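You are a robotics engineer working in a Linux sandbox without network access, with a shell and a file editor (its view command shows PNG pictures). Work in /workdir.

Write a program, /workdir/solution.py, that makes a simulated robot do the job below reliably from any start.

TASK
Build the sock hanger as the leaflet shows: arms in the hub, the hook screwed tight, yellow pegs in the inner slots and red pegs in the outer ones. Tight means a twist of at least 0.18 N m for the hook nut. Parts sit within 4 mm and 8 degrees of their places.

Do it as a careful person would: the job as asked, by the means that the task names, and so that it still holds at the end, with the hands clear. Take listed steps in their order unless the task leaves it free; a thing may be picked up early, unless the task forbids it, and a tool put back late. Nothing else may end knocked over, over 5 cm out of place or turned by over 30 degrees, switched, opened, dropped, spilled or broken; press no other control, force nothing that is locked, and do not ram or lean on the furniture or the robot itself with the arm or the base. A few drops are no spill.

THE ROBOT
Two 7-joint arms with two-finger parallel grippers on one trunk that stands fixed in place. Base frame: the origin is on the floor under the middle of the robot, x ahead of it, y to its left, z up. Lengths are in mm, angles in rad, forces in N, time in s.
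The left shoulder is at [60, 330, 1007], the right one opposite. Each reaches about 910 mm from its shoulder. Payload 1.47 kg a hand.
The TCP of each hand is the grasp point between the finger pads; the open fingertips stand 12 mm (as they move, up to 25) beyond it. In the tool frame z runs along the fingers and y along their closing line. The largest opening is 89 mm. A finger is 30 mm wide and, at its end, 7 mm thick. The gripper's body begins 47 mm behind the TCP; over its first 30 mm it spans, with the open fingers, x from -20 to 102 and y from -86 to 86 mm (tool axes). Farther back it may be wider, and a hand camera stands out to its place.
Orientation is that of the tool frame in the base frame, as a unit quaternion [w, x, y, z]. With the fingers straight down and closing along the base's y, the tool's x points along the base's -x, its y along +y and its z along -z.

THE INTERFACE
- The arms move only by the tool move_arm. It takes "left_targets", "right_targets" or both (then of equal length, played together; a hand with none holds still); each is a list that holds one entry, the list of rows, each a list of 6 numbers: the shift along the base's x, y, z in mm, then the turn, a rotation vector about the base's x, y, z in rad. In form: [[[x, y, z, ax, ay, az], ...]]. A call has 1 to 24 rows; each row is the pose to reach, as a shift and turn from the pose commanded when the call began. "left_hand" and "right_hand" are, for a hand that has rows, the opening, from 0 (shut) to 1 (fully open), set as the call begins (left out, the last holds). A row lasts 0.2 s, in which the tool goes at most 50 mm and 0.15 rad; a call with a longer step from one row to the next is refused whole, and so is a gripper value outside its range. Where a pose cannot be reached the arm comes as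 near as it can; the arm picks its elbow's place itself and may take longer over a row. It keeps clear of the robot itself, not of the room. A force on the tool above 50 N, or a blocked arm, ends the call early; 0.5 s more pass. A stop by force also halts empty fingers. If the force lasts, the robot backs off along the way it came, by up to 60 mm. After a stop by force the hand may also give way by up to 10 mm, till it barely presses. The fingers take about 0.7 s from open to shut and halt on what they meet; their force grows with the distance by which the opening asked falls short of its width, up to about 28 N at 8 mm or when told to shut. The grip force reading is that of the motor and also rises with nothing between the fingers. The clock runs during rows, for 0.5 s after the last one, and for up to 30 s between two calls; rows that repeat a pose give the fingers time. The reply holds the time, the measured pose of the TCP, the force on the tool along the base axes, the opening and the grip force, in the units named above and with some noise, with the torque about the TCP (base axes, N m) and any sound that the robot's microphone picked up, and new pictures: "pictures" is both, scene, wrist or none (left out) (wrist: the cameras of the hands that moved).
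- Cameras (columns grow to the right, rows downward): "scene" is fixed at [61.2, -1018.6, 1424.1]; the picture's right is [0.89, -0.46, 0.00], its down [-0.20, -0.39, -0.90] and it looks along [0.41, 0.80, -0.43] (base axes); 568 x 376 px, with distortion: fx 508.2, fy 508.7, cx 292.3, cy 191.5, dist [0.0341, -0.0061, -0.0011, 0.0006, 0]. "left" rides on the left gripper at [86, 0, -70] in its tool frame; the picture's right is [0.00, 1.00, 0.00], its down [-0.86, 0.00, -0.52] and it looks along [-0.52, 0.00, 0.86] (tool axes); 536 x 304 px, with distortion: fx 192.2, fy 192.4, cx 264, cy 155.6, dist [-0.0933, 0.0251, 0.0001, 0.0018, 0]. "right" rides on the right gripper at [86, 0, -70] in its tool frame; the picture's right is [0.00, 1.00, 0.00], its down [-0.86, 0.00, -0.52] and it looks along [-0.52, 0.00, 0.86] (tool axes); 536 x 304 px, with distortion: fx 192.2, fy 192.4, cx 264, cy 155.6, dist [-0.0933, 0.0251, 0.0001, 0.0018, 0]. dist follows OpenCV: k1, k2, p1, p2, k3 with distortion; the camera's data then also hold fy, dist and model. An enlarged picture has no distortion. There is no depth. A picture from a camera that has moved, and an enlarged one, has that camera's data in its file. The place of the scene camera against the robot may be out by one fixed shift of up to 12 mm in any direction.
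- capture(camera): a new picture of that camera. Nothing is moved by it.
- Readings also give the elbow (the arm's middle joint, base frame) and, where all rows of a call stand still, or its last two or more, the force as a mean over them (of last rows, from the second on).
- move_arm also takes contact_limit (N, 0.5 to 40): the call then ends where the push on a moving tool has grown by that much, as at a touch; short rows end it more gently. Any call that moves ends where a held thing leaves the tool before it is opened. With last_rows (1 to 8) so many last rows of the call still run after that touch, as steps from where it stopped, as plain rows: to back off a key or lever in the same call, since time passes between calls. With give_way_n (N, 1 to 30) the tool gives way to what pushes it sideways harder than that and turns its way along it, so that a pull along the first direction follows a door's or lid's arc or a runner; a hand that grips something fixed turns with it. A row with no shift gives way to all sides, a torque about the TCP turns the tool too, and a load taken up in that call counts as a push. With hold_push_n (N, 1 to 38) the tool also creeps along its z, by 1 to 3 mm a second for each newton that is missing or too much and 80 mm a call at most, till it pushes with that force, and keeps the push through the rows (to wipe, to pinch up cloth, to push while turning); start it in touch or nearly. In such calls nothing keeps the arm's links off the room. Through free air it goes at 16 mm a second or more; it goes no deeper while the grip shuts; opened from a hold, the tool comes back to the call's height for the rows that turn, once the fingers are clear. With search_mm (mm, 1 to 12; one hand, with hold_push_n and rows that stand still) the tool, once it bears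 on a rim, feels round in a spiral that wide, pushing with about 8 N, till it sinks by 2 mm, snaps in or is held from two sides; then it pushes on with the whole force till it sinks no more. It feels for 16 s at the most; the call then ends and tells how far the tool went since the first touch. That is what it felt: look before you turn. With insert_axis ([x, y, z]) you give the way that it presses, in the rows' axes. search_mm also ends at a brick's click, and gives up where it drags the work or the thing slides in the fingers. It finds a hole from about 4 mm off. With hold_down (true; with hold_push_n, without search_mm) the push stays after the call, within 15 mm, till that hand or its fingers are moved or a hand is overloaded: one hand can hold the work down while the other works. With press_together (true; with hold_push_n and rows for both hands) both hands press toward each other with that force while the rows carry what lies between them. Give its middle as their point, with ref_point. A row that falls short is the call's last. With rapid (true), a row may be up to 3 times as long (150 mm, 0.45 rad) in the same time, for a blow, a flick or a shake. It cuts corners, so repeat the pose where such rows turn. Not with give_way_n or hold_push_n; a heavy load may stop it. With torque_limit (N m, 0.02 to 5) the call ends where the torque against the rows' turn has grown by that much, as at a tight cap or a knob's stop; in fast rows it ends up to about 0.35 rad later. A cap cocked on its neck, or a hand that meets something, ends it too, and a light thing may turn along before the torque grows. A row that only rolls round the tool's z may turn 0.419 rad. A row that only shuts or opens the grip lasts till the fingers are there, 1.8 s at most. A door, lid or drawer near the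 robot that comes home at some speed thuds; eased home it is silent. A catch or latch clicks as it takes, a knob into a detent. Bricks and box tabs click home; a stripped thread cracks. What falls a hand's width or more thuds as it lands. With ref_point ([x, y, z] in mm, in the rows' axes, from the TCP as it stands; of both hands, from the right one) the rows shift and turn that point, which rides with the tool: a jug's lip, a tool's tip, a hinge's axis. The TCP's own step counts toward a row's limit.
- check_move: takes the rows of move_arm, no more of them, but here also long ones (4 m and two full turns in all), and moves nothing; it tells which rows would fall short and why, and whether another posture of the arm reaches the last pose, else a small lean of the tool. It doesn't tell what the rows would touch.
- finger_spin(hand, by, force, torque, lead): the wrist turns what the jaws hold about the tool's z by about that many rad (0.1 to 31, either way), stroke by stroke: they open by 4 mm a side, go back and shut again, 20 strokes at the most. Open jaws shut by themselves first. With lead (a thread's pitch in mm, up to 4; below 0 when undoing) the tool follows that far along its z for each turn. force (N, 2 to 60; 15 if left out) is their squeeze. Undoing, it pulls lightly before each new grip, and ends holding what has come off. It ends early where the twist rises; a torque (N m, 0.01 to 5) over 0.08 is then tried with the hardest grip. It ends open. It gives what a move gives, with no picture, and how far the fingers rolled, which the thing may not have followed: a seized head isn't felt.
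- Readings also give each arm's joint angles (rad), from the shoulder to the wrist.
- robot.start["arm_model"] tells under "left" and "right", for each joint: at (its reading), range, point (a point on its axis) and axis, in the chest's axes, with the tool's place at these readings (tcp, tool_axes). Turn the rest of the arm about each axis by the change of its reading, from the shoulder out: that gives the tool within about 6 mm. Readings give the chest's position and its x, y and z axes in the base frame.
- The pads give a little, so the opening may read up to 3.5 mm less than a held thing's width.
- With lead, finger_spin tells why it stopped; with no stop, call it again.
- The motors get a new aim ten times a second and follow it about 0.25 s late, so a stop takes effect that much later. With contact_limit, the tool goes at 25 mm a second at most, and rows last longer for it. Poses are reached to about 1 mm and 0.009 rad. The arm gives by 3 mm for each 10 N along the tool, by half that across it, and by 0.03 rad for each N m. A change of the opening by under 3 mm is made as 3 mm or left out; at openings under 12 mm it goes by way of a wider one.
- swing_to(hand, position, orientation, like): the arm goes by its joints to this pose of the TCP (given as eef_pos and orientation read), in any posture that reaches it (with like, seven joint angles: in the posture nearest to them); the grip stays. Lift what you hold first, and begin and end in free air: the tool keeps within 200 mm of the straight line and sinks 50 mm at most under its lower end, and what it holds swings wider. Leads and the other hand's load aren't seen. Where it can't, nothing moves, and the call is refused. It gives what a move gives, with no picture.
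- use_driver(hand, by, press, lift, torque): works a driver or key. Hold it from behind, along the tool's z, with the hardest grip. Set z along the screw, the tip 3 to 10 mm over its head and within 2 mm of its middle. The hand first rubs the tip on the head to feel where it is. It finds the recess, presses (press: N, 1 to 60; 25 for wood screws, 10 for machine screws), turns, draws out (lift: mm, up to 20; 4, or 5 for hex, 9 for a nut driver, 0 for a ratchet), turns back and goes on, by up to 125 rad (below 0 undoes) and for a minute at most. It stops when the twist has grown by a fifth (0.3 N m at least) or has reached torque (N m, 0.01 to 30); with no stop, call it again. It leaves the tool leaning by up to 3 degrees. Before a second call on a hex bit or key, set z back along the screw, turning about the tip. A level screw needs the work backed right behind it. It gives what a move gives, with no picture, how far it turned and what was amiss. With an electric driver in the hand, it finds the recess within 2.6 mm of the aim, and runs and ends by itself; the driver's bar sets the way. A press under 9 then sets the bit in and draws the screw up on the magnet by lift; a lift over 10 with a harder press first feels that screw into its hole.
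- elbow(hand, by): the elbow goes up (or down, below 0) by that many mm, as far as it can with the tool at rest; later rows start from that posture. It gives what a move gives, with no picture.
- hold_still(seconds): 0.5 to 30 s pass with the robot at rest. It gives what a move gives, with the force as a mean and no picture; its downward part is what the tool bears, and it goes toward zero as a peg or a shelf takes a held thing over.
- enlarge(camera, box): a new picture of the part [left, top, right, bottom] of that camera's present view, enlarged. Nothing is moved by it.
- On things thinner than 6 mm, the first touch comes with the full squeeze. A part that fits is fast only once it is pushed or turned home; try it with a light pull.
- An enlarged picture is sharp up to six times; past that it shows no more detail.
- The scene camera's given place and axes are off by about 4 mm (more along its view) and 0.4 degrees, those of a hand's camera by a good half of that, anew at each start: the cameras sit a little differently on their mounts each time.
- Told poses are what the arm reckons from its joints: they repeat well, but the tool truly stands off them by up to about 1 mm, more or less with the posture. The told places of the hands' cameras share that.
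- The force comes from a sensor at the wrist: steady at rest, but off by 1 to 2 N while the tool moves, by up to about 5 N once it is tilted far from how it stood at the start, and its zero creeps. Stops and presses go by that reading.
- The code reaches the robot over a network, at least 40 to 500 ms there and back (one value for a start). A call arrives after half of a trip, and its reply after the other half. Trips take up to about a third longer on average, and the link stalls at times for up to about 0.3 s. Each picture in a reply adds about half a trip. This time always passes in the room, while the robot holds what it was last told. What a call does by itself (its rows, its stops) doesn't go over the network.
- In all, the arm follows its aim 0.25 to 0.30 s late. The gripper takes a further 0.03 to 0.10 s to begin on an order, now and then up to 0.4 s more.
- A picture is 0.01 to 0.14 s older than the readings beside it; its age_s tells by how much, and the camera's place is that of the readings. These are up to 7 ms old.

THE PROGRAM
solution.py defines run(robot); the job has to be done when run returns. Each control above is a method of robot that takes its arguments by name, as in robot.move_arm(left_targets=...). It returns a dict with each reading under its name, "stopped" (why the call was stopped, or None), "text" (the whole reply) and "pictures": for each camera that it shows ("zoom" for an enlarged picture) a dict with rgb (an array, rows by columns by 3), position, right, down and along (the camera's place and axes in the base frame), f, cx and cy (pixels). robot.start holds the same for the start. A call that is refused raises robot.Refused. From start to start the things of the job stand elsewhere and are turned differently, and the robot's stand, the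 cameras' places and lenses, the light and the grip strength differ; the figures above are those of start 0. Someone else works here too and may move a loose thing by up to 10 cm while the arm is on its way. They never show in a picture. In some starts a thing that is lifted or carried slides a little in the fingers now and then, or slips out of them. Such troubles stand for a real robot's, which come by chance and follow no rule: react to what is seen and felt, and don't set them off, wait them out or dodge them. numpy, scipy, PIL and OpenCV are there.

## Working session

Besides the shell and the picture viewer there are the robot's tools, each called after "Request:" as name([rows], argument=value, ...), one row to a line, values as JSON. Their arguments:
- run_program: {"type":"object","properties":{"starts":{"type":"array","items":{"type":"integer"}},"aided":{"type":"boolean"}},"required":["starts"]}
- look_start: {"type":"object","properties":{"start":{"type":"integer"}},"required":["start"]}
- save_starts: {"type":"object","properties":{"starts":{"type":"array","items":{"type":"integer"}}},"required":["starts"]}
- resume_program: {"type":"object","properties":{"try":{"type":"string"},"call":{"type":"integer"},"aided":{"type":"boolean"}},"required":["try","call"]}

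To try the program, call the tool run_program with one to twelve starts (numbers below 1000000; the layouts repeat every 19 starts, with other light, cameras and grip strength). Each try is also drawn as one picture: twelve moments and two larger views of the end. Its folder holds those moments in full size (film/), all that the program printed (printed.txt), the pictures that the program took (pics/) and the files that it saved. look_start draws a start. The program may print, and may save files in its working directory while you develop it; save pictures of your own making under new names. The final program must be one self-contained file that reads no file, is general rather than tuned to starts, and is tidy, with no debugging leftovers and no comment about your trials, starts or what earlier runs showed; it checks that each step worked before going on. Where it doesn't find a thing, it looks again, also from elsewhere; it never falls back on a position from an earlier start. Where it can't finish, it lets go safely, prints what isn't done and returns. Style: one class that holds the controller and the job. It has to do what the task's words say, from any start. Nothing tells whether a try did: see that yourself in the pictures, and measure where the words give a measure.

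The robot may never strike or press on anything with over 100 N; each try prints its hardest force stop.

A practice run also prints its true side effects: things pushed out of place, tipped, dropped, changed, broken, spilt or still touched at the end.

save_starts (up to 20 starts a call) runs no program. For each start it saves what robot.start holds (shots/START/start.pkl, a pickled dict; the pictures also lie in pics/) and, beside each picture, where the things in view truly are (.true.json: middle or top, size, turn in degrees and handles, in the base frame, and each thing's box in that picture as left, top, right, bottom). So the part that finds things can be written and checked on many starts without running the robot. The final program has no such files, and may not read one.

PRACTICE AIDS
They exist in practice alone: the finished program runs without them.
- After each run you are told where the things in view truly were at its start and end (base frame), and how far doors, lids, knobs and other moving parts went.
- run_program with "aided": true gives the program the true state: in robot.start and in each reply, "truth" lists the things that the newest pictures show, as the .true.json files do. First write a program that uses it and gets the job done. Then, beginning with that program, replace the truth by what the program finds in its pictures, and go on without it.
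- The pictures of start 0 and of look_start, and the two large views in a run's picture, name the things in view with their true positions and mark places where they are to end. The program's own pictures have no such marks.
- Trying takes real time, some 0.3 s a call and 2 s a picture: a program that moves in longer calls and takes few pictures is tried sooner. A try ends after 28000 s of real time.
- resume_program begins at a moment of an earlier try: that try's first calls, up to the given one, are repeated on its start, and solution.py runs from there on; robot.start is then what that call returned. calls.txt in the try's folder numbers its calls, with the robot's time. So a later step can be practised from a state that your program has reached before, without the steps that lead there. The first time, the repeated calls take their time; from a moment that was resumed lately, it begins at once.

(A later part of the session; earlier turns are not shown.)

```bash
cd /workdir; ls; cat mk.sh; wc -l dev/p*.py; cat lg.sh sm.sh
```

```text
dev
lg.sh
mk.sh
pics
runs
shots
sm.sh
solution.py
start0
#!/bin/bash
# mk.sh final | dev [statefile [mode]]
cd /workdir; P="dev/p1_geometry.py dev/p2_vision.py dev/p2b_search.py dev/p3_control.py dev/p4_job.py"
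if [ "$1" = final ]; then cat $P dev/p5_run.py > solution.py
else cat $P dev/dbg.py dev/x_common.py > solution.py
  if [ -n "$2" ]; then echo "RESUME='/workdir/runs/$2'; RESUME_MODE=${3:-1}" >> solution.py; fi
fi
python -c "import ast;ast.parse(open('solution.py').read())"
  331 dev/p1_geometry.py
  124 dev/p2_vision.py
  314 dev/p2b_search.py
  276 dev/p3_control.py
  807 dev/p4_job.py
    4 dev/p5_run.py
 1856 total
#!/bin/bash
cd /workdir/runs; d=$(ls -d [0-9]*_start$1 | tail -1); echo $d; cut -c1-${2:-220} $d/log.txt
#!/bin/bash
# summary of the newest runs of the given starts
for s in "$@"; do echo "== $(/workdir/lg.sh $s | head -1) L$((s%19))"; /workdir/lg.sh $s 130 | grep 'PRINT\|TIGHT GOAL\|TWIST\|enters False\|SOUND\|better place \[\|Traceback' | sed 's/PRINT //; s/Setback [0-9]*/S/' | uniq -w 30 -c | cut -c5- | head -${N:-10}; done
```

```bash
cd /workdir; cat dev/p1_geometry.py dev/p2_vision.py
```

```text
"""Builds the sock hanger: arms into the hub, hook nut screwed tight, yellow pegs, red pegs.

Every part is located by fitting its edge model to pictures from the hand cameras. Grasps, hand-overs
and paths are chosen with the arms' own kinematics and a clearance check. Poses are 4 x 4 matrices in
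the base frame; lengths are in mm and angles in rad.
"""
from contextlib import suppress
from functools import lru_cache
from itertools import islice, permutations, product
from types import SimpleNamespace as Record

import cv2
import numpy as np
from numpy.linalg import inv, norm
from scipy import ndimage
from scipy.spatial import ConvexHull
from scipy.spatial.transform import Rotation

HANDS = ("left", "right")
OTHER = {"left": "right", "right": "left"}
X, Y, Z = np.eye(3)
PI = np.pi
FULL_OPENING = 88.9
TABLE_HEIGHT = 740.0
BOARD = 8.0                                # thickness of the boards that the parts lie on
HUB_HEIGHT = 104.0                         # from the table to the top of the hub's crown
ARM_SEAT = 12.55                           # from the hub's axis to the head of a seated arm
SLOTS = {"yellow": 59.5, "red": 103.5}     # from an arm's head to the slot for each colour
PEG_HEAD, PEG_LENGTH = 12.0, 71.8
STUD = 12.0                                # height of the threaded stud over the crown
THREAD, CLAMPED, PITCH = 8.0, 2.0, 2.0     # the nut's height over the crown as it catches and when down; its pitch
TIGHT, PUSH = 0.25, 28.0                   # the least twist accepted, in N m, and the push that holds the hub, in N
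BINS, SPAN = 12, 70                        # edge directions told apart; the widest slide, in pixels
RING = 58.1                                # from the nut's underside to the middle of its hook
FOUND = 0.45                               # the least score of a fit that is believed


class Setback(Exception):
    """A step did not work; the job goes on from what is seen afterwards."""


def among(thing, things):
    return any(thing is other for other in things)


def cheapest(options, bound, extra):
    """The option whose bound and extra cost add up to the least, or None; options come sorted by their bound."""
    best, least = None, np.inf
    for option in options:
        if bound(option) >= least - 0.2:
            break
        if bound(option) + extra(option) < least:
            best, least = option, bound(option) + extra(option)
    return best


# ---------------------------------------------------------------- poses

def shift(x=0.0, y=0.0, z=0.0):
    pose = np.eye(4)
    pose[:3, 3] = x, y, z
    return pose


def turn(x=0.0, y=0.0, z=0.0):
    pose = np.eye(4)
    pose[:3, :3] = Rotation.from_rotvec([x, y, z]).as_matrix()
    return pose


def frame(origin, x, y, z):
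    pose = shift(*origin)
    pose[:3, :3] = Rotation.from_matrix(np.column_stack([x, y, z])).as_matrix()
    return pose


def nudge(step):
    return shift(*step[:3]) @ turn(*step[3:])


def apply(pose, points):
    return np.asarray(points, float) @ pose[:3, :3].T + pose[:3, 3]


def unit(v):
    return v / (norm(v, axis=-1, keepdims=True) + 1e-12)


def between(a, b):
    """The shift and the rotation vector, in base axes, that lead from pose a to pose b."""
    return np.r_[b[:3, 3] - a[:3, 3], Rotation.from_matrix(b[:3, :3] @ a[:3, :3].T).as_rotvec()]


def advance(pose, step):
    moved = turn(*step[3:]) @ pose
    moved[:3, 3] = pose[:3, 3] + step[:3]
    return moved


def apart(a, b):
    step = between(a, b)
    return norm(step[:3]), norm(step[3:])


def about(point, rotation):
    return shift(*point) @ rotation @ shift(*-np.asarray(point, float))


def heading(v):
    return np.arctan2(v[1], v[0])


def wrap(angle, period=2 * PI):
    return (angle + period / 2) % period - period / 2


def upright(yaw, lean=0.0):
    """Tool pointing down with its camera towards yaw; lean swings the fingers towards the camera."""
    return turn(z=yaw) @ turn(x=PI) @ turn(y=lean)


# ---------------------------------------------------------------- shapes

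def box(x0, x1, y0, y1, z0, z1):
    return np.array(list(product((x0, x1), (y0, y1), (z0, z1))), float)


def drum(*rings, sides=16):
    """Corners of a convex body of revolution given as (radius, height) pairs."""
    a = np.arange(sides) * 2 * PI / sides
    return np.vstack([np.c_[r * np.cos(a), r * np.sin(a), np.full(sides, z)] for r, z in rings])


def line(a, b, count, radius=0.0):
    """Edge samples as rows of point, tangent and radius; a radius marks the outline of a rod."""
    a, b = np.array(a, float), np.array(b, float)
    t = (np.arange(count)[:, None] + 0.75) / (count + 0.5)
    return np.c_[a + t * (b - a), np.tile(unit(b - a), (count, 1)), np.full(count, radius)]


def rod(a, b, count, radius):
    return np.vstack([line(a, b, count, radius), line(a, b, count, -radius)])


def circle(radius, z, count):
    a = np.arange(count) * 2 * PI / count
    flat = np.zeros(count)
    return np.c_[radius * np.cos(a), radius * np.sin(a), flat + z, -np.sin(a), np.cos(a), flat, flat]


def outline(corners, z, counts):
    ends = zip(corners, corners[1:] + corners[:1], counts)
    return np.vstack([line((*a, z), (*b, z), n) for a, b, n in ends])


def rectangle(x0, x1, half, z, counts):
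    return outline([(x0, half), (x1, half), (x1, -half), (x0, -half)], z, counts * 2)


def moved_edges(pose, edges):
    return np.c_[apply(pose, edges[:, :3]), edges[:, 3:6] @ pose[:3, :3].T, edges[:, 6]]


def skin_of(bodies, spacing):
    """Points that cover the surfaces of convex bodies."""
    points = []
    for corners in bodies:
        for triangle in corners[ConvexHull(corners).simplices]:
            n = int(norm(triangle - np.roll(triangle, 1, 0), axis=1).max() / spacing * 1.5) + 1
            weights = [(i, j, n - i - j) for i in range(n + 1) for j in range(n + 1 - i)]
            points.append(np.array(weights) / n @ triangle)
    points = np.vstack(points)
    first = np.unique(np.round(points / spacing), axis=0, return_index=True)[1]
    return np.vstack([points[first], *[corners for corners in bodies if len(corners) <= 16]])


def shape(bodies, edges=(), spacing=8.0):
    """A rigid thing: convex bodies for clearance and occlusion, edges for fitting."""
    planes = [np.unique(ConvexHull(corners).equations.round(5), axis=0) for corners in bodies]
    corners = np.vstack(bodies)
    centre = (corners.min(0) + corners.max(0)) / 2
    core = np.vstack([body.mean(0) for body in bodies] + [(bodies[0].mean(0) + bodies[0]) / 2])
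    return Record(bodies=bodies, planes=np.vstack(planes), corners=corners, centre=centre, core=core,
                  starts=np.cumsum([0] + [len(p) for p in planes[:-1]]),
                  radius=norm(corners - centre, axis=1).max(), skin=skin_of(bodies, spacing),
                  edges=np.vstack(edges) if len(edges) else None)


def hub_shape():
    """Origin in the middle of the crown's top, a T-slot on each of the x and y axes."""
    bodies = [box(-12.2, 12.2, -12.2, 12.2, -20, 0), drum((32, -24), (32, -20), sides=24), drum((4, 0), (4, STUD)),
              drum((15, -99), (15, -24)), drum((50, -HUB_HEIGHT), (50, -98.6), sides=24)]
    edges = [circle(32, -19.7, 48), circle(49.9, -98.6, 72)]
    for k in range(4):
        pose = turn(z=k * PI / 2)
        parts = [line((12.2, -8.45, 0), (12.2, 8.45, 0), 5)]
        for s in (1, -1):
            wall = [(12.2, 8.45 * s), (20.9, 8.45 * s), (20.9, 4.5 * s), (27.95, 4.5 * s), (27.95, 12.15 * s),
                    (12.2, 12.15 * s)]
            parts += [outline(wall, 0, [3, 2, 3, 3, 5])] + [line((*c, 0), (*c, -20), 3) for c in wall[2:5]]
            bodies += [apply(pose, box(11, 28, 8.45 * s, 12.2 * s, -20, 0)),
                       apply(pose, box(20.9, 28, 4.5 * s, 12.2 * s, -20, 0))]
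        edges.append(moved_edges(pose, np.vstack(parts)))
    return shape(bodies, edges)


def arm_shape():
    """Origin on the top face at the end of the T-head, x towards the tip."""
    half = [(0, 7.9), (7.8, 7.9), (7.8, 3.95), (21.65, 3.95), (21.65, 10.95), (121.35, 10.95)]
    edges = [outline(half + [(x, -y) for x, y in half[::-1]], 0, [3, 2, 4, 3, 20, 6, 20, 3, 4, 2, 3, 5]),
             rectangle(21.65, 121.35, 10.95, -11.8, [20, 6])]
    for s in (1, -1):
        edges += [line((x, 10.95 * s, 0), (x, 10.95 * s, -11.8), 3) for x in (21.65, 121.35)]
        edges += [line((x, 7.9 * s, 0), (x, 7.9 * s, -17.3), 4) for x in (0, 7.8)]
        edges += [line((9, 2.3 * s, -19.8), (23, 2.3 * s, -19.8), 4), line((2, 6.2 * s, -19.8), (6, 6.2 * s, -19.8), 2)]
    edges += [rectangle(x - 9.15, x + 9.15, 6.28, z, [5, 4]) for x in SLOTS.values() for z in (0, -11.8)]
    bodies = [np.vstack([box(0, 7.8, -7.9, 7.9, -17.5, 0), box(1.7, 6.1, -6.2, 6.2, -19.9, -19)]),
              np.vstack([box(7, 25.3, -3.95, 3.95, -17.5, 0), box(7, 23.6, -2.3, 2.3, -19.9, -19)]),
              box(21.65, 121.35, 6.28, 10.95, -11.8, 0), box(21.65, 121.35, -10.95, -6.28, -11.8, 0)]
    bodies += [box(a, b, -10.95, 10.95, -11.8, 0) for a, b in ((21.65, 50.35), (68.65, 94.35), (112.65, 121.35))]
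    return shape(bodies, edges)


def peg_shape():
    """Origin in the middle of the head's top, x along the head, the legs towards -z."""
    legs = [(8.55, -14.5), (8.35, -24), (6.95, -44), (6.9, -63), (4.65, -PEG_LENGTH)]
    edges = [rectangle(-11.9, 11.9, 7.92, z, [7, 5]) for z in (-1.2, -11.2)]
    edges.append(rectangle(-4.65, 4.65, 5.55, -PEG_LENGTH, [3, 4]))
    for s, t in product((1, -1), repeat=2):
        edges.append(line((11.9 * s, 7.92 * t, -1.2), (11.9 * s, 7.92 * t, -11.2), 3))
        edges += [line((a[0] * s, 5.55 * t, a[1]), (b[0] * s, 5.55 * t, b[1]), n)
                  for a, b, n in zip(legs, legs[1:], (3, 5, 5, 3))]
    rings = [box(-x, x, -5.55, 5.55, z, z) for x, z in legs]
    bodies = [np.vstack([box(-11.9, 11.9, -7.92, 7.92, -11.2, -1.2), box(-10.8, 10.8, -6.8, 6.8, -PEG_HEAD, 0)]),
              np.vstack(rings[:3]), np.vstack(rings[2:])]
    return shape(bodies, edges, 6.0)


def nut_shape():
    """Origin in the middle of the disc's underside, z up the hook, which bulges towards +x."""
    path = [(0, 0, 18.7), (0, 0, 29.6)]
    path += [(21.05 * np.cos(a), 0, RING + 21.05 * np.sin(a)) for a in np.linspace(-0.59, 3.6, 11)]
    edges = [circle(26, 0, 40), circle(26, 11.9, 40), circle(5.4, 0, 10), rod((0, 0, 1), (0, 0, 11), 4, 27.3)]
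    edges += [rod(a, b, n, 4) for a, b, n in zip(path, path[1:], [4, 7] + [2] * 10)]
    bodies = [drum((26, 0), (26, 11.9), (7.7, 18.7), sides=24)]
    for a, b in zip(np.array(path), np.array(path[1:])):
        along = unit(b - a)
        bodies.append(apply(frame(a, Y, np.cross(along, Y), along), drum((4, 0), (4, norm(b - a)), sides=6)))
    return shape(bodies, edges)


def leaflet_shape():
    """Origin in the middle of the front lower edge, x to the back."""
    edges = [line((0, -209, 6), (0, 209, 6), 40)] + [line((0, y, 6), (48, y, 90), 16) for y in (-209, 209)]
    bodies = [np.vstack([box(0, 193, -210, 210, 0, 6), box(147, 153, -210, 210, 268, 268)])]
    return shape(bodies, edges, 80.0)


def joined(members):
    """One shape, for fitting only, out of (pose, shape) pairs."""
    counts = np.cumsum([0] + [len(body.planes) for _, body in members])
    return Record(planes=np.vstack([body.planes @ inv(pose) for pose, body in members]), centre=members[0][1].centre,
                  starts=np.concatenate([body.starts + count for (_, body), count in zip(members, counts)]),
                  edges=np.vstack([moved_edges(pose, body.edges) for pose, body in members]))


def fingertip(opening):
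    """How far the fingertips stand beyond the TCP."""
    return np.sqrt(55.0 ** 2 - (opening / 2 - 9) ** 2) - 30


@lru_cache(maxsize=None)
def gripper_shape(opening):
    tip, y = fingertip(opening), opening / 2
    knuckle = 49 + 0.42 * opening, -32 - 0.36 * opening
    bodies = [np.vstack([box(-20, 20, -42, 42, -49, -48), box(-27, 27, -52, 52, -90, -62),
                         box(-38, 38, -40, 40, -150, -140)]),
              box(-55, -27, -14, 14, -130, -76), box(70, 105, -15, 15, -97, -48),
              np.vstack([box(35, 36, -6, 6, -122, -106), box(79, 80, -6, 6, -92, -76)])]
    for s in (1, -1):
        link = [(y, tip - 44), (y + 13, tip - 36), knuckle, (knuckle[0], knuckle[1] - 10), (50, -82), (15, -52)]
        bodies += [np.vstack([box(-15.5, 15.5, s * y, s * (y + 6.5), tip - 45, tip - 3.5),
                              box(-12, 12, s * y, s * (y + 6), tip - 1, tip)]),
                   box(-9, 9, s * (y + 6), s * (y + 13), tip - 45, tip - 9),
                   np.array([(x, s * a, b) for a, b in link for x in (-15, 15)])]
    hand = shape(bodies, spacing=13.0)
    hand.blinds = shape(bodies[:1] + bodies[4:], spacing=100.0)
    hand.skin = np.vstack([hand.skin, skin_of([bodies[4], bodies[7]], 6.0)])
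    return hand


def distance(body, points):
    """A lower bound of each point's distance from a shape, in the shape's frame; negative inside."""
    heights = points @ body.planes[:, :3].T + body.planes[:, 3]
    return np.maximum.reduceat(heights, body.starts, axis=1).min(1)


def strayed(body, a, b):
    """How far any corner of a shape moves between two poses."""
    return norm(apply(a, body.corners) - apply(b, body.corners), axis=1).max()


def gap(points, obstacles, radii=0.0):
    """The least distance, up to 40 mm, of points or balls from (pose, shape) pairs."""
    least, radii = 40.0, np.broadcast_to(radii, len(points))
    for pose, body in obstacles:
        near = norm(points - apply(pose, body.centre), axis=1) < body.radius + radii + least
        if near.any():
            least = min(least, (distance(body, apply(inv(pose), points[near])) - radii[near]).min())
    return least


def room(pose, body, obstacles):
    """The least distance of a shape from (pose, shape) pairs, tested from both sides."""
    skins = [apply(place, other.skin) for place, other in obstacles]
    return min(gap(apply(pose, body.skin), obstacles), gap(np.vstack(skins), [(pose, body)]))


def hidden(body, points, eye, margin):
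    """Which points the shape, grown by the margin, hides from the eye; all in the shape's frame."""
    normals = body.planes[:, :3].T
    rate = (eye - points) @ normals
    rate[np.abs(rate) < 1e-9] = 1e-9
    t = (margin - body.planes[:, 3] - points @ normals) / rate
    enter = np.maximum.reduceat(np.where(rate < 0, t, 0), body.starts, axis=1)
    leave = np.minimum.reduceat(np.where(rate > 0, t, 1), body.starts, axis=1)
    return (np.maximum(enter, 0) < np.minimum(leave, 1)).any(1)


HUB, ARM, PEG, NUT, LEAFLET = hub_shape(), arm_shape(), peg_shape(), nut_shape(), leaflet_shape()
RACK = shape([box(-28, 28, -13, 13, -PEG_LENGTH, -43)])    # the piece of rack round a peg, in the peg's frame


# ---------------------------------------------------------------- pictures

def camera_pose(picture):
    return frame(picture["position"], picture["right"], picture["down"], picture["along"])


def make_view(rgb, f, middle, camera, blinds):
    """A distortion-free picture with its camera's pose and the (pose, shape) pairs that block it."""
    image = cv2.GaussianBlur(np.sqrt(rgb), (0, 0), 0.7)
    grain = np.median(norm(np.diff(image, axis=1), axis=2))
    return Record(rgb=rgb, image=image, threshold=max(0.011, 1.5 * grain), camera=camera, blinds=blinds,
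                  f=f, middle=np.array(middle), size=np.array(rgb.shape[1::-1]), maps={})


def reduced(view, point):
    """The view at about a pixel for each mm at the point."""
    scale = min(1.0, 1.1 * norm(point - view.camera[:3, 3]) / view.f)
    rgb = cv2.resize(view.rgb, None, fx=scale, fy=scale, interpolation=cv2.INTER_AREA)
    return make_view(rgb, view.f * scale, (view.middle + 0.5) * scale - 0.5, view.camera, view.blinds)


def project(view, points):
    local = (points - view.camera[:3, 3]) @ view.camera[:3, :3]
    return view.middle + view.f * local[..., :2] / np.maximum(local[..., 2:], 1.0)


def inside(view, pixels, border):
    return ((pixels >= border) & (pixels <= view.size - 1 - border)).all(-1)


def sample(image, pixels):
    pixels = pixels.astype(np.float32)
    return cv2.remap(image, pixels[..., 0], pixels[..., 1], cv2.INTER_LINEAR, borderMode=cv2.BORDER_REPLICATE)


def unblocked(view, points):
    """Which points lie behind none of the view's blinds."""
    eye, clear = view.camera[:3, 3], np.ones(len(points), bool)
    rays = unit(points - eye)
    for place, blind in view.blinds:
        near = clear & (norm(np.cross(rays, apply(place, blind.centre) - eye), axis=1) < blind.radius + 2)
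        if near.any():
            back = inv(place)
            clear[near] = ~hidden(blind, apply(back, points[near]), apply(back, eye), 0.8)
    return clear


def visible_edges(view, body, pose, border=3):
    """The edge samples that the view shows: their points in the body's frame, pixels and normals."""
    local_eye = apply(inv(pose), view.camera[:3, 3])
    points, tangents, radii = np.split(body.edges, [3, 6], axis=1)
    rays = unit(points - local_eye)
    across = np.cross(tangents, rays)
    points = points + unit(across) * radii
    world = apply(pose, points)
    pixels = project(view, world)
    along = unit(project(view, apply(pose, points + tangents)) - pixels)
    shown = inside(view, pixels, border) & (norm(across, axis=1) > 0.25) & ~hidden(body, points, local_eye, -0.25)
    shown[shown] = unblocked(view, world[shown])
    return points[shown], pixels[shown], np.c_[along[:, 1], -along[:, 0]][shown]


def find_edges(view, pixels, normals, window):
    """The offset along each normal to the likeliest edge within the window, and whether there is one."""
    offsets = np.arange(-window - 1, window + 1.1, 0.5)
    lines = pixels[:, None] + offsets[:, None] * normals[:, None]
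    side = np.c_[-normals[:, 1], normals[:, 0]][:, None]
    profile = sum(sample(view.image, lines + k * side) for k in (-1.5, 0, 1.5)) / 3
    slope = norm(profile[:, 2:] - profile[:, :-2], axis=2)
    before, here, after, offsets = slope[:, :-2], slope[:, 1:-1], slope[:, 2:], offsets[2:-2]
    peaks = (here >= before) & (here > after) & (here > view.threshold)
    merit = peaks * np.sqrt(here) * np.exp(-(offsets / (0.85 * window)) ** 2)
    best = np.arange(len(pixels)), merit.argmax(1)
    bend = np.minimum(before[best] - 2 * here[best] + after[best], -1e-9)
    return offsets[best[1]] + np.clip(0.25 * (before[best] - after[best]) / bend, -0.5, 0.5), merit[best] > 0


def match_edges(view, body, pose, window):
    points, pixels, normals = visible_edges(view, body, pose)
    if not len(points):
        return points, pixels, normals, 0
    offsets, found = find_edges(view, pixels, normals, window)
    return points[found], (pixels + offsets[:, None] * normals)[found], normals[found], len(points)


def edge_errors(view, pose, points, targets, normals):
    """Pixel errors with their derivatives by a nudge of the body and by a nudge of the camera."""
    relative = inv(view.camera) @ pose
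    local = apply(relative, points)
    flat = local[:, :2] / local[:, 2:]
    errors = ((view.middle + view.f * flat - targets) * normals).sum(1)
    slope = np.c_[normals, -(normals * flat).sum(1)] * view.f / local[:, 2:]
    own = slope @ relative[:3, :3]
    return errors, np.c_[own, np.cross(points, own)], -np.c_[slope, np.cross(local, slope)]


def fit(body, pose, views, windows, spread, pivot=None, trim=None):
    """Moves a pose until the body's edges lie on those of the views.

    spread is the expected error of the pose along and about the axes of pivot, by default the base's axes
    at the body's centre. With trim, the like spread of the camera's mount, the views' cameras are corrected
    too. The result's score is the share of the visible samples that lie on an edge.
    """
    pivot = shift(*apply(pose, body.centre)) if pivot is None else pivot
    offset = inv(pivot) @ pose
    stiffness = 1 / np.square(np.r_[spread, trim if trim else [1e-6] * 6])
    gone = np.zeros(12)
    for window in windows:
        matches = [match_edges(view, body, pivot @ offset, window) for view in views]
        for _ in range(3):
            terms = [edge_errors(view, pivot, apply(offset, points), targets, normals)
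                     for view, (points, targets, normals, _) in zip(views, matches)]
            errors = np.concatenate([term[0] for term in terms])
            slopes = np.vstack([np.c_[term[1], term[2]] for term in terms])
            weighted = slopes.T / (max(0.5, window / 4) ** 2 + errors ** 2) / 4
            step = -np.linalg.solve(weighted @ slopes + np.diag(stiffness), weighted @ errors + stiffness * gone)
            gone += step
            pivot = pivot @ nudge(step[:6])
            for view in views if trim else ():
                view.camera = view.camera @ nudge(step[6:])
    count = sum(match[3] for match in matches)
    return Record(pose=pivot @ offset, count=count, score=np.exp(-errors ** 2).sum() / max(count, 25 * len(views)))
```

```bash
cd /workdir; cat dev/p2b_search.py
```

```text
# ---------------------------------------------------------------- searching

def ramp(value, low, high):
    return np.clip((value - low) / (high - low), 0, 1)


def tint(rgb, colour):
    """How surely each pixel has the colour, whatever the brightness."""
    red, green, blue = np.moveaxis(rgb + 0.01, -1, 0)
    cool, pale, lit = green / red, blue / green, ramp(red + green, 0.1, 0.2)
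    if colour == "teal":
        return lit * ramp(cool, 1.15, 1.7) * ramp(pale, 0.6, 0.72) * ramp(pale, 1.3, 1.15)
    if colour == "red":
        return lit * ramp(cool, 0.56, 0.42)
    if colour == "yellow":
        return lit * ramp(pale, 0.52, 0.4) * ramp(cool, 0.52, 0.62) * ramp(cool, 1.3, 1.15)
    return lit * ramp(cool * pale, 0.48, 0.62) * ramp(cool, 1.35, 1.2) * ramp(pale, 1.35, 1.2)


def coloured(views, body, pose, colour):
    """The share of the body that has the colour, where the views show it."""
    world, tints = apply(pose, body.core), []
    for view in views:
        pixels = project(view, world)
        tints += list(tint(sample(view.rgb, pixels[None]), colour)[0, inside(view, pixels, 1) & unblocked(view, world)])
    return np.mean(tints) if tints else 1.0


def edge_maps(view, colour):
    """For each direction, how clearly a pixel lies at an edge of the colour that faces that way."""
    if colour not in view.maps:
        plain = colour in ("white", None)
        image = view.image if plain else cv2.GaussianBlur(tint(view.rgb, colour), (0, 0), 0.7)
        dx, dy = (np.atleast_3d(cv2.Sobel(image, cv2.CV_32F, *order)) / 8 for order in ((1, 0), (0, 1)))
        doubled = np.square(dx + 1j * dy).sum(2)
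        strength = np.sqrt(np.abs(doubled))
        crest = np.maximum(strength - cv2.GaussianBlur(strength, (0, 0), 2), 0) ** 2
        crest /= crest + (0.12 * view.threshold if plain else 0.03) ** 2
        maps = []
        for k in range(BINS):
            aligned = np.maximum(np.cos(np.angle(doubled) - 2 * PI * k / BINS), 0) ** 3
            near = cv2.dilate((aligned * crest).astype(np.float32), np.ones((3, 3)))
            maps.append(cv2.GaussianBlur(near, (0, 0), 1) - 0.6 * cv2.GaussianBlur(near, (0, 0), 12))
        view.maps[colour] = np.pad(np.round(100 * np.array(maps)).astype(np.int8), [(0, 0)] + [(2 * SPAN,) * 2] * 2)
    return view.maps[colour]


def cast(view, pixel, point, normal):
    """Where a pixel's ray meets the plane through a point."""
    eye, ray = view.camera[:3, 3], view.camera[:3, :3] @ np.r_[(pixel - view.middle) / view.f, 1]
    return eye + ray * ((point - eye) @ normal) / (ray @ normal)


def slide(view, body, colour, pose, reach, normal=Z):
    """Slides a body's outline over the view, up to reach mm in a plane, to where it scores best."""
    centre = apply(pose, body.centre)
    span = int(min(reach * view.f / norm(centre - view.camera[:3, 3]) + 1, SPAN - 1))
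    _, pixels, normals = visible_edges(view, body, pose, -span)
    if len(pixels) < 12:
        return Record(pose=pose, score=0.0, count=len(pixels))
    bins = np.round(heading(normals.T) * BINS / PI).astype(int) % BINS
    columns, rows = (np.round(pixels).astype(int) + 2 * SPAN - span).T
    windows = np.lib.stride_tricks.sliding_window_view(edge_maps(view, colour), (2 * span + 1,) * 2, axis=(1, 2))
    sums = windows[bins, rows, columns].sum(0, dtype=np.int32)
    row, column = np.unravel_index(sums.argmax(), sums.shape)
    found = cast(view, project(view, centre) + (column - span, row - span), centre, normal)
    return Record(pose=shift(*(found - centre)) @ pose, score=sums.max() / 100 / (len(pixels) + 10), count=len(pixels))


def ranked(results):
    return sorted(results, key=lambda result: -result.score)


def slide_in_all(views, body, colour, pose, reach, normal, leeway):
    """Slides a body in each view and puts it where their rays meet, which may be about leeway mm off the plane."""
    centre = apply(pose, body.centre)
    results = [slide(view, body, colour, pose, reach, normal) for view in views]
    stiffness, pull = np.outer(normal, normal) / leeway ** 2, np.zeros(3)
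    for view, result in zip(views, results):
        found = apply(result.pose, body.centre)
        ray = unit(found - view.camera[:3, 3])
        across = (np.eye(3) - np.outer(ray, ray)) / 1.5 ** 2
        stiffness, pull = stiffness + across, pull + across @ (found - centre)
    return Record(pose=shift(*np.linalg.solve(stiffness, pull)) @ pose, score=sum(result.score for result in results),
                  count=sum(result.count for result in results))


def locate(views, body, colour, guesses, reach, spread, pivot=None, tries=3, trust=None):
    """The best fit to close views, starting from guessed poses that may be off by reach mm.

    Without a pivot the guesses slide over the table; with one they are of a held part and slide across the view.
    trust gives a weight for a result's score.
    """
    def best(results, count):
        results = ranked(results)[:8 * count + 8]
        for result in results if trust else ():
            result.score *= trust(result)
        return ranked(results)[:count]

    centre = apply(guesses[0], body.centre)
    small = [reduced(view, centre) for view in views]
    normal = Z if pivot is None else unit(centre - views[0].camera[:3, 3])
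    slid = best([slide_in_all(small, body, colour, guess, reach, normal, spread[2]) for guess in guesses], tries)
    rough = [fit(body, guess, small, (5, 3.5, 2.5, 2), spread, pivot) for guess in guesses[:1] + [s.pose for s in slid]]
    return best([fit(body, result.pose, views, (5, 3, 2, 2), spread, pivot) for result in rough], 1)[0]


def resting(body, rotation, lift=BOARD / 2):
    """The pose of a turned body that lies over the origin."""
    centred = rotation @ shift(*-body.centre)
    return shift(z=lift - apply(centred, body.corners)[:, 2].min()) @ centred


def spun(poses, step, low=0, high=360):
    return [turn(z=np.radians(yaw)) @ pose for pose in poses for yaw in np.arange(low, high, step)]


def blank(mask, view, pose, body):
    """Wipes a body, and a little round it, out of a view's mask."""
    hull = cv2.convexHull(project(view, apply(pose, body.corners)).clip(-5000, 5000).round().astype(np.int32))
    cv2.fillConvexPoly(mask, hull, 0)
    cv2.polylines(mask, [hull], True, 0, 5)


def sightings(view, body, colour, rests, table):
    """Where a view from above seems to show a body in one of its rests: at its colour, or if white anywhere."""
    def best_at(place, reach):
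        return ranked(slide(view, body, colour, shift(*place[:2], table) @ rest, reach) for rest in rests)[0]

    if colour == "white":
        rough = ranked(best_at(place, 58) for place in PLACES if abs(place[1] - view.camera[1, 3]) < 130)
        return [best_at(apply(result.pose, body.centre), 20) for result in rough[:3]]
    mask, found = tint(view.rgb, colour), []
    height = Z * (table + apply(rests[0], body.centre)[2])
    for _ in range(25):
        _, peak, _, pixel = cv2.minMaxLoc(cv2.GaussianBlur(mask, (0, 0), 3))
        if peak < 0.6:
            break
        place = cast(view, np.array(pixel), height, Z)
        cv2.circle(mask, pixel, 10, 0, -1)
        if unblocked(view, place[None])[0]:
            found.append(best_at(place, body.radius))
            if found[-1].score > 0.3:
                blank(mask, view, found[-1].pose, body)
    return found


def search(views, body, colour, rests, table):
    """The sightings of all views, best first, each scored by all the views that show its place."""
    results = []
    for seen in (seen for view in views for seen in sightings(view, body, colour, rests, table)):
        centre = apply(seen.pose, body.centre)
        showing = [view for view in views if inside(view, project(view, centre), 18) and unblocked(view, centre[None])[0]]
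        scores = [slide(view, body, colour, seen.pose, 5).score * (0.5 + coloured([view], body, seen.pose, colour) / 2)
                  for view in showing]
        results.append(Record(pose=seen.pose, centre=centre, score=sum(scores) / (len(scores) + 0.2)))
    distinct = []
    for result in ranked(results):
        if all(norm(result.centre - other.centre) > 22 for other in distinct):
            distinct.append(result)
    return distinct


def blobs(views, colour, known, table):
    """The middles of the spaces, at any height, that several views show in the colour, known bodies left aside."""
    grid = np.moveaxis(np.mgrid[240:860:6, -520:780:6, 8:190:6], 0, -1) + table * Z
    points, votes, counts = grid.reshape(len(grid), -1, 3), 0, 0
    for view in views:
        mask, pixels = tint(view.rgb, colour), project(view, points)
        for pose, body in known:
            blank(mask, view, pose, body)
        shown = inside(view, pixels, 0)
        votes, counts = votes + shown * sample(cv2.GaussianBlur(mask, (0, 0), 1.5), pixels), counts + shown
    labels, count = ndimage.label((votes > np.maximum(1.5, 0.62 * counts)).reshape(grid.shape[:3]))
    return [grid[labels == k].mean(0) for k in range(1, count + 1) if (labels == k).sum() >= 25]


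def bare_table(views, points):
    """How surely the views, above their fingers, show the table's wood at each point: a row a view, nan if unseen."""
    rows = []
    for view in views:
        red, green, blue = np.moveaxis(cv2.GaussianBlur(view.rgb, (0, 0), 1) + 0.01, -1, 0)
        warm = (red > 0.25) & (green > 0.55 * red) & (green < 0.95 * red)
        ratio = blue / red / np.percentile((blue / red)[warm], 11)
        wood = ramp(ratio, 1.32, 1.19) * ramp(ratio, 0.72, 0.82) * ramp(red, 0.1, 0.2)
        pixels = project(view, points)
        shown = inside(view, pixels, 0) & (pixels[..., 1] < 0.62 * view.size[1])
        rows.append(np.where(shown, sample(wood.astype(np.float32), pixels), np.nan))
    return np.array(rows)


def find_leaflet(views, table):
    """The pose of the leaflet whose face hides the table while wood shows round it."""
    def on_face(ups, sides):
        return np.array([(150 * up, 210 * side, 6 + 262 * up) for up in ups for side in sides])

    face = np.vstack([on_face((0.05, 0.3, 0.6), np.linspace(-0.94, 0.94, 9)), on_face((0.15, 0.45), (-0.94, 0.94))])
    rim = np.vstack([on_face((0.05, 0.15, 0.3, 0.45), (-1.07, 1.07)), line((-14, -210, 0), (-14, 210, 0), 14)[:, :3]])
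    poses = np.array([shift(x, y, table) @ turn(z=yaw) for x in range(500, 1000, 12) for y in range(-150, 450, 15)
                      for yaw in np.arange(-0.28, 0.3, 0.07)])
    shares = []
    for points in (face, rim):
        wood = bare_table(views, np.einsum("nij,kj->nki", poses[:, :3, :3], points) + poses[:, None, :3, 3])
        shares.append(np.nansum(wood, (0, 2)) / (np.isfinite(wood).sum((0, 2)) + 5))
    scores = shares[1] - 2 * shares[0]
    return Record(pose=poses[scores.argmax()], score=scores.max())


# ---------------------------------------------------------------- the parts

def pinches(point, closing, approach, width, depth, cost=0.0, leans=(0.0,)):
    """Grasps in a part's frame: the pads close on both sides of a point and reach depth beyond it."""
    grasps = []
    for side, lean in product((1, -1), leans):
        aside = 12 * np.sin(lean)
        level = frame(point, np.cross(side * closing, approach), side * closing, approach)
        pose = level @ shift(z=depth - (12 - abs(aside)) * abs(np.sin(lean))) @ turn(y=lean)
        grasps.append(Record(pose=pose @ shift(aside, 0, -fingertip(width)), width=width, cost=cost + 2 * abs(lean)))
    return grasps


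def arm_grasps():
    grasps = []
    for x in (38, 52, 81, 102):
        cost = abs(x - 50) / 30
        above = pinches((x, 0, 0), Y, -Z, 21.9, 10, cost, (0, 0.35, -0.35, 0.7, -0.7))
        for grasp in above:
            grasp.cost += 2.5 * (grasp.pose[0, 0] > 0)    # the camera should look down on the head
        grasps += above + pinches((x, 0, -11.8), Y, Z, 21.9, 8.5, 0.0, (0, 0.4, -0.4))
        for s in (1, -1):
            grasps += pinches((max(x, 45), 11 * s, -5.9), Z, -s * Y, 11.8, 15, 0.0, (0, 0.4, -0.4))
    return grasps


def peg_grasps():
    grasps = pinches((0, 0, 0), Y, -Z, 16, 9, 0.0, (0, 0.3, -0.3, 0.6, -0.6))
    grasps += pinches((0, 0, 0), X, -Z, 24, 9, 2.5, (0, 0.3, -0.3))
    for s in (1, -1):
        grasps += pinches((0, 5.5 * s, -52), X, -s * Y, 13.8, 8.5, 0.0, (0, 0.4, -0.4))
        grasps += pinches((6.9 * s, 0, -52), Y, -s * X, 11.1, 9.5, 0.0, (0, 0.4, -0.4))
    return grasps


def nut_grasps():
    grasps = pinches((0, 0, RING), Y, -Z, 8, 19)
    for s in (1, -1):
        grasps += pinches((0, 0, RING), Y, s * X, 8, 4, 1.0, (0, 0.4, -0.4))
    for roll in np.arange(12) * PI / 6:
        across, inwards = turn(z=roll)[:3, :2].T
        grasps += pinches((0, 0, 2), across, inwards, 54, 12, 0.0, (0, 0.35, -0.35))
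    return grasps


def hub_grasps():
    crown = [grasp for across in (X, Y) for grasp in pinches((0, 0, 0), across, -Z, 55.9, 14, 0, (0, 0.3, -0.3))]
    return crown + [grasp for across in (X, Y) for grasp in pinches((0, 0, STUD), across, -Z, 8, 9, 3, (0, 0.3))]


def shows_origin(hand, grasp):
    """Whether the hand's camera has the origin of a part in view when the tool is at a pose in the part's frame."""
    _, down, along = inv(grasp @ hand.mount)[:3, 3]
    return down < 0.56 * along


def stands(body, pose):
    """Whether it is a peg that stands upright, as in its rack."""
    return body is PEG and pose[2, 2] > 0.97


def new_part(kind, pose):
    """The note on a part; rack is the piece of rack that is taken to be there as long as the part seems to be."""
    return Record(kind=kind, shape=kind.shape, pose=pose, setbacks=0, rack=None)


def new_socket(kind, holder, place):
    """The note on a place, in the frame of the thing that holds it, where a part of a kind belongs."""
    return Record(kind=kind, holder=holder, place=place, part=None, setbacks=0)


def peg_kind(colour):
    lying = [resting(PEG, turn(x=PI / 2 + 0.04)), resting(PEG, turn(y=PI / 2 + 0.11))]
    return Record(name=colour + " peg", shape=PEG, colour=colour, grasps=peg_grasps(), entry=PEG_LENGTH - PEG_HEAD,
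                  lift=PEG_LENGTH + 22, sure=0.53,
                  rests=spun([resting(PEG, LEVEL, BOARD)], 12, 0, 180), falls=spun(lying, 10),
                  flips=spun([LEVEL, about(PEG.centre, turn(x=PI))], 30, 0, 180), symmetry=spun([LEVEL], 180))


# A kind of part: its looks and grasps, how far over its place it enters and is carried, how it usually rests and may
# have fallen, the turns that look alike from afar, and the turns in which it fits its place.
LEVEL = np.eye(4)
BACK = shift(z=-60)
UPSIDE_DOWN = about((0, 0, -5.9), turn(x=PI))
WOBBLES = [turn(0, *tilt) for tilt in product((0, -0.1, 0.1), repeat=2)]
JIGGLES = [turn(*angles) for angles in product((-0.3, -0.15, 0, 0.15, 0.3), repeat=3)]
TUMBLES = [turn(*angles) for angles in Rotation.random(2500, 0).as_rotvec()]
SEATS = spun([shift(ARM_SEAT)], 90)
ARMS = Record(name="arm", shape=ARM, colour="teal", grasps=arm_grasps(), entry=20.0, lift=55.0, sure=0.67,
              rests=spun([resting(ARM, turn(x=roll)) for roll in (0, PI / 2)], 6), falls=[],
              flips=[about((71.5, 0, -5.9), turn(z=yaw) @ turn(x=k * PI / 8)) for yaw in (0, PI) for k in range(16)],
              symmetry=[LEVEL])
HOOK = Record(name="hook nut", shape=NUT, colour="white", grasps=nut_grasps(), entry=STUD - THREAD, lift=70.0, sure=0.48,
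              rests=spun([resting(NUT, turn(y=-PI / 2))]
                         + [resting(NUT, turn(y=-1.9) @ turn(z=s * PI / 2), 2) for s in (1, -1)], 9),
              falls=spun([resting(NUT, turn(y=PI / 2)), resting(NUT, LEVEL)], 12),
              flips=spun([LEVEL], 45), symmetry=spun([LEVEL], 60, 0, 180))
YELLOW, RED = peg_kind("yellow"), peg_kind("red")
HUBS = Record(name="hub", shape=HUB, colour="white", grasps=hub_grasps(), lift=3.0,
              rests=spun([resting(HUB, LEVEL, 0)], 10, 0, 90))
STEPS = ARMS, HOOK, YELLOW, RED
COUNTS = {kind.name: 1 if kind is HOOK else len(SEATS) for kind in STEPS}
PARTS = sum(COUNTS.values())
PLACES = list(product(range(310, 830, 100), range(-500, 760, 100)))
```

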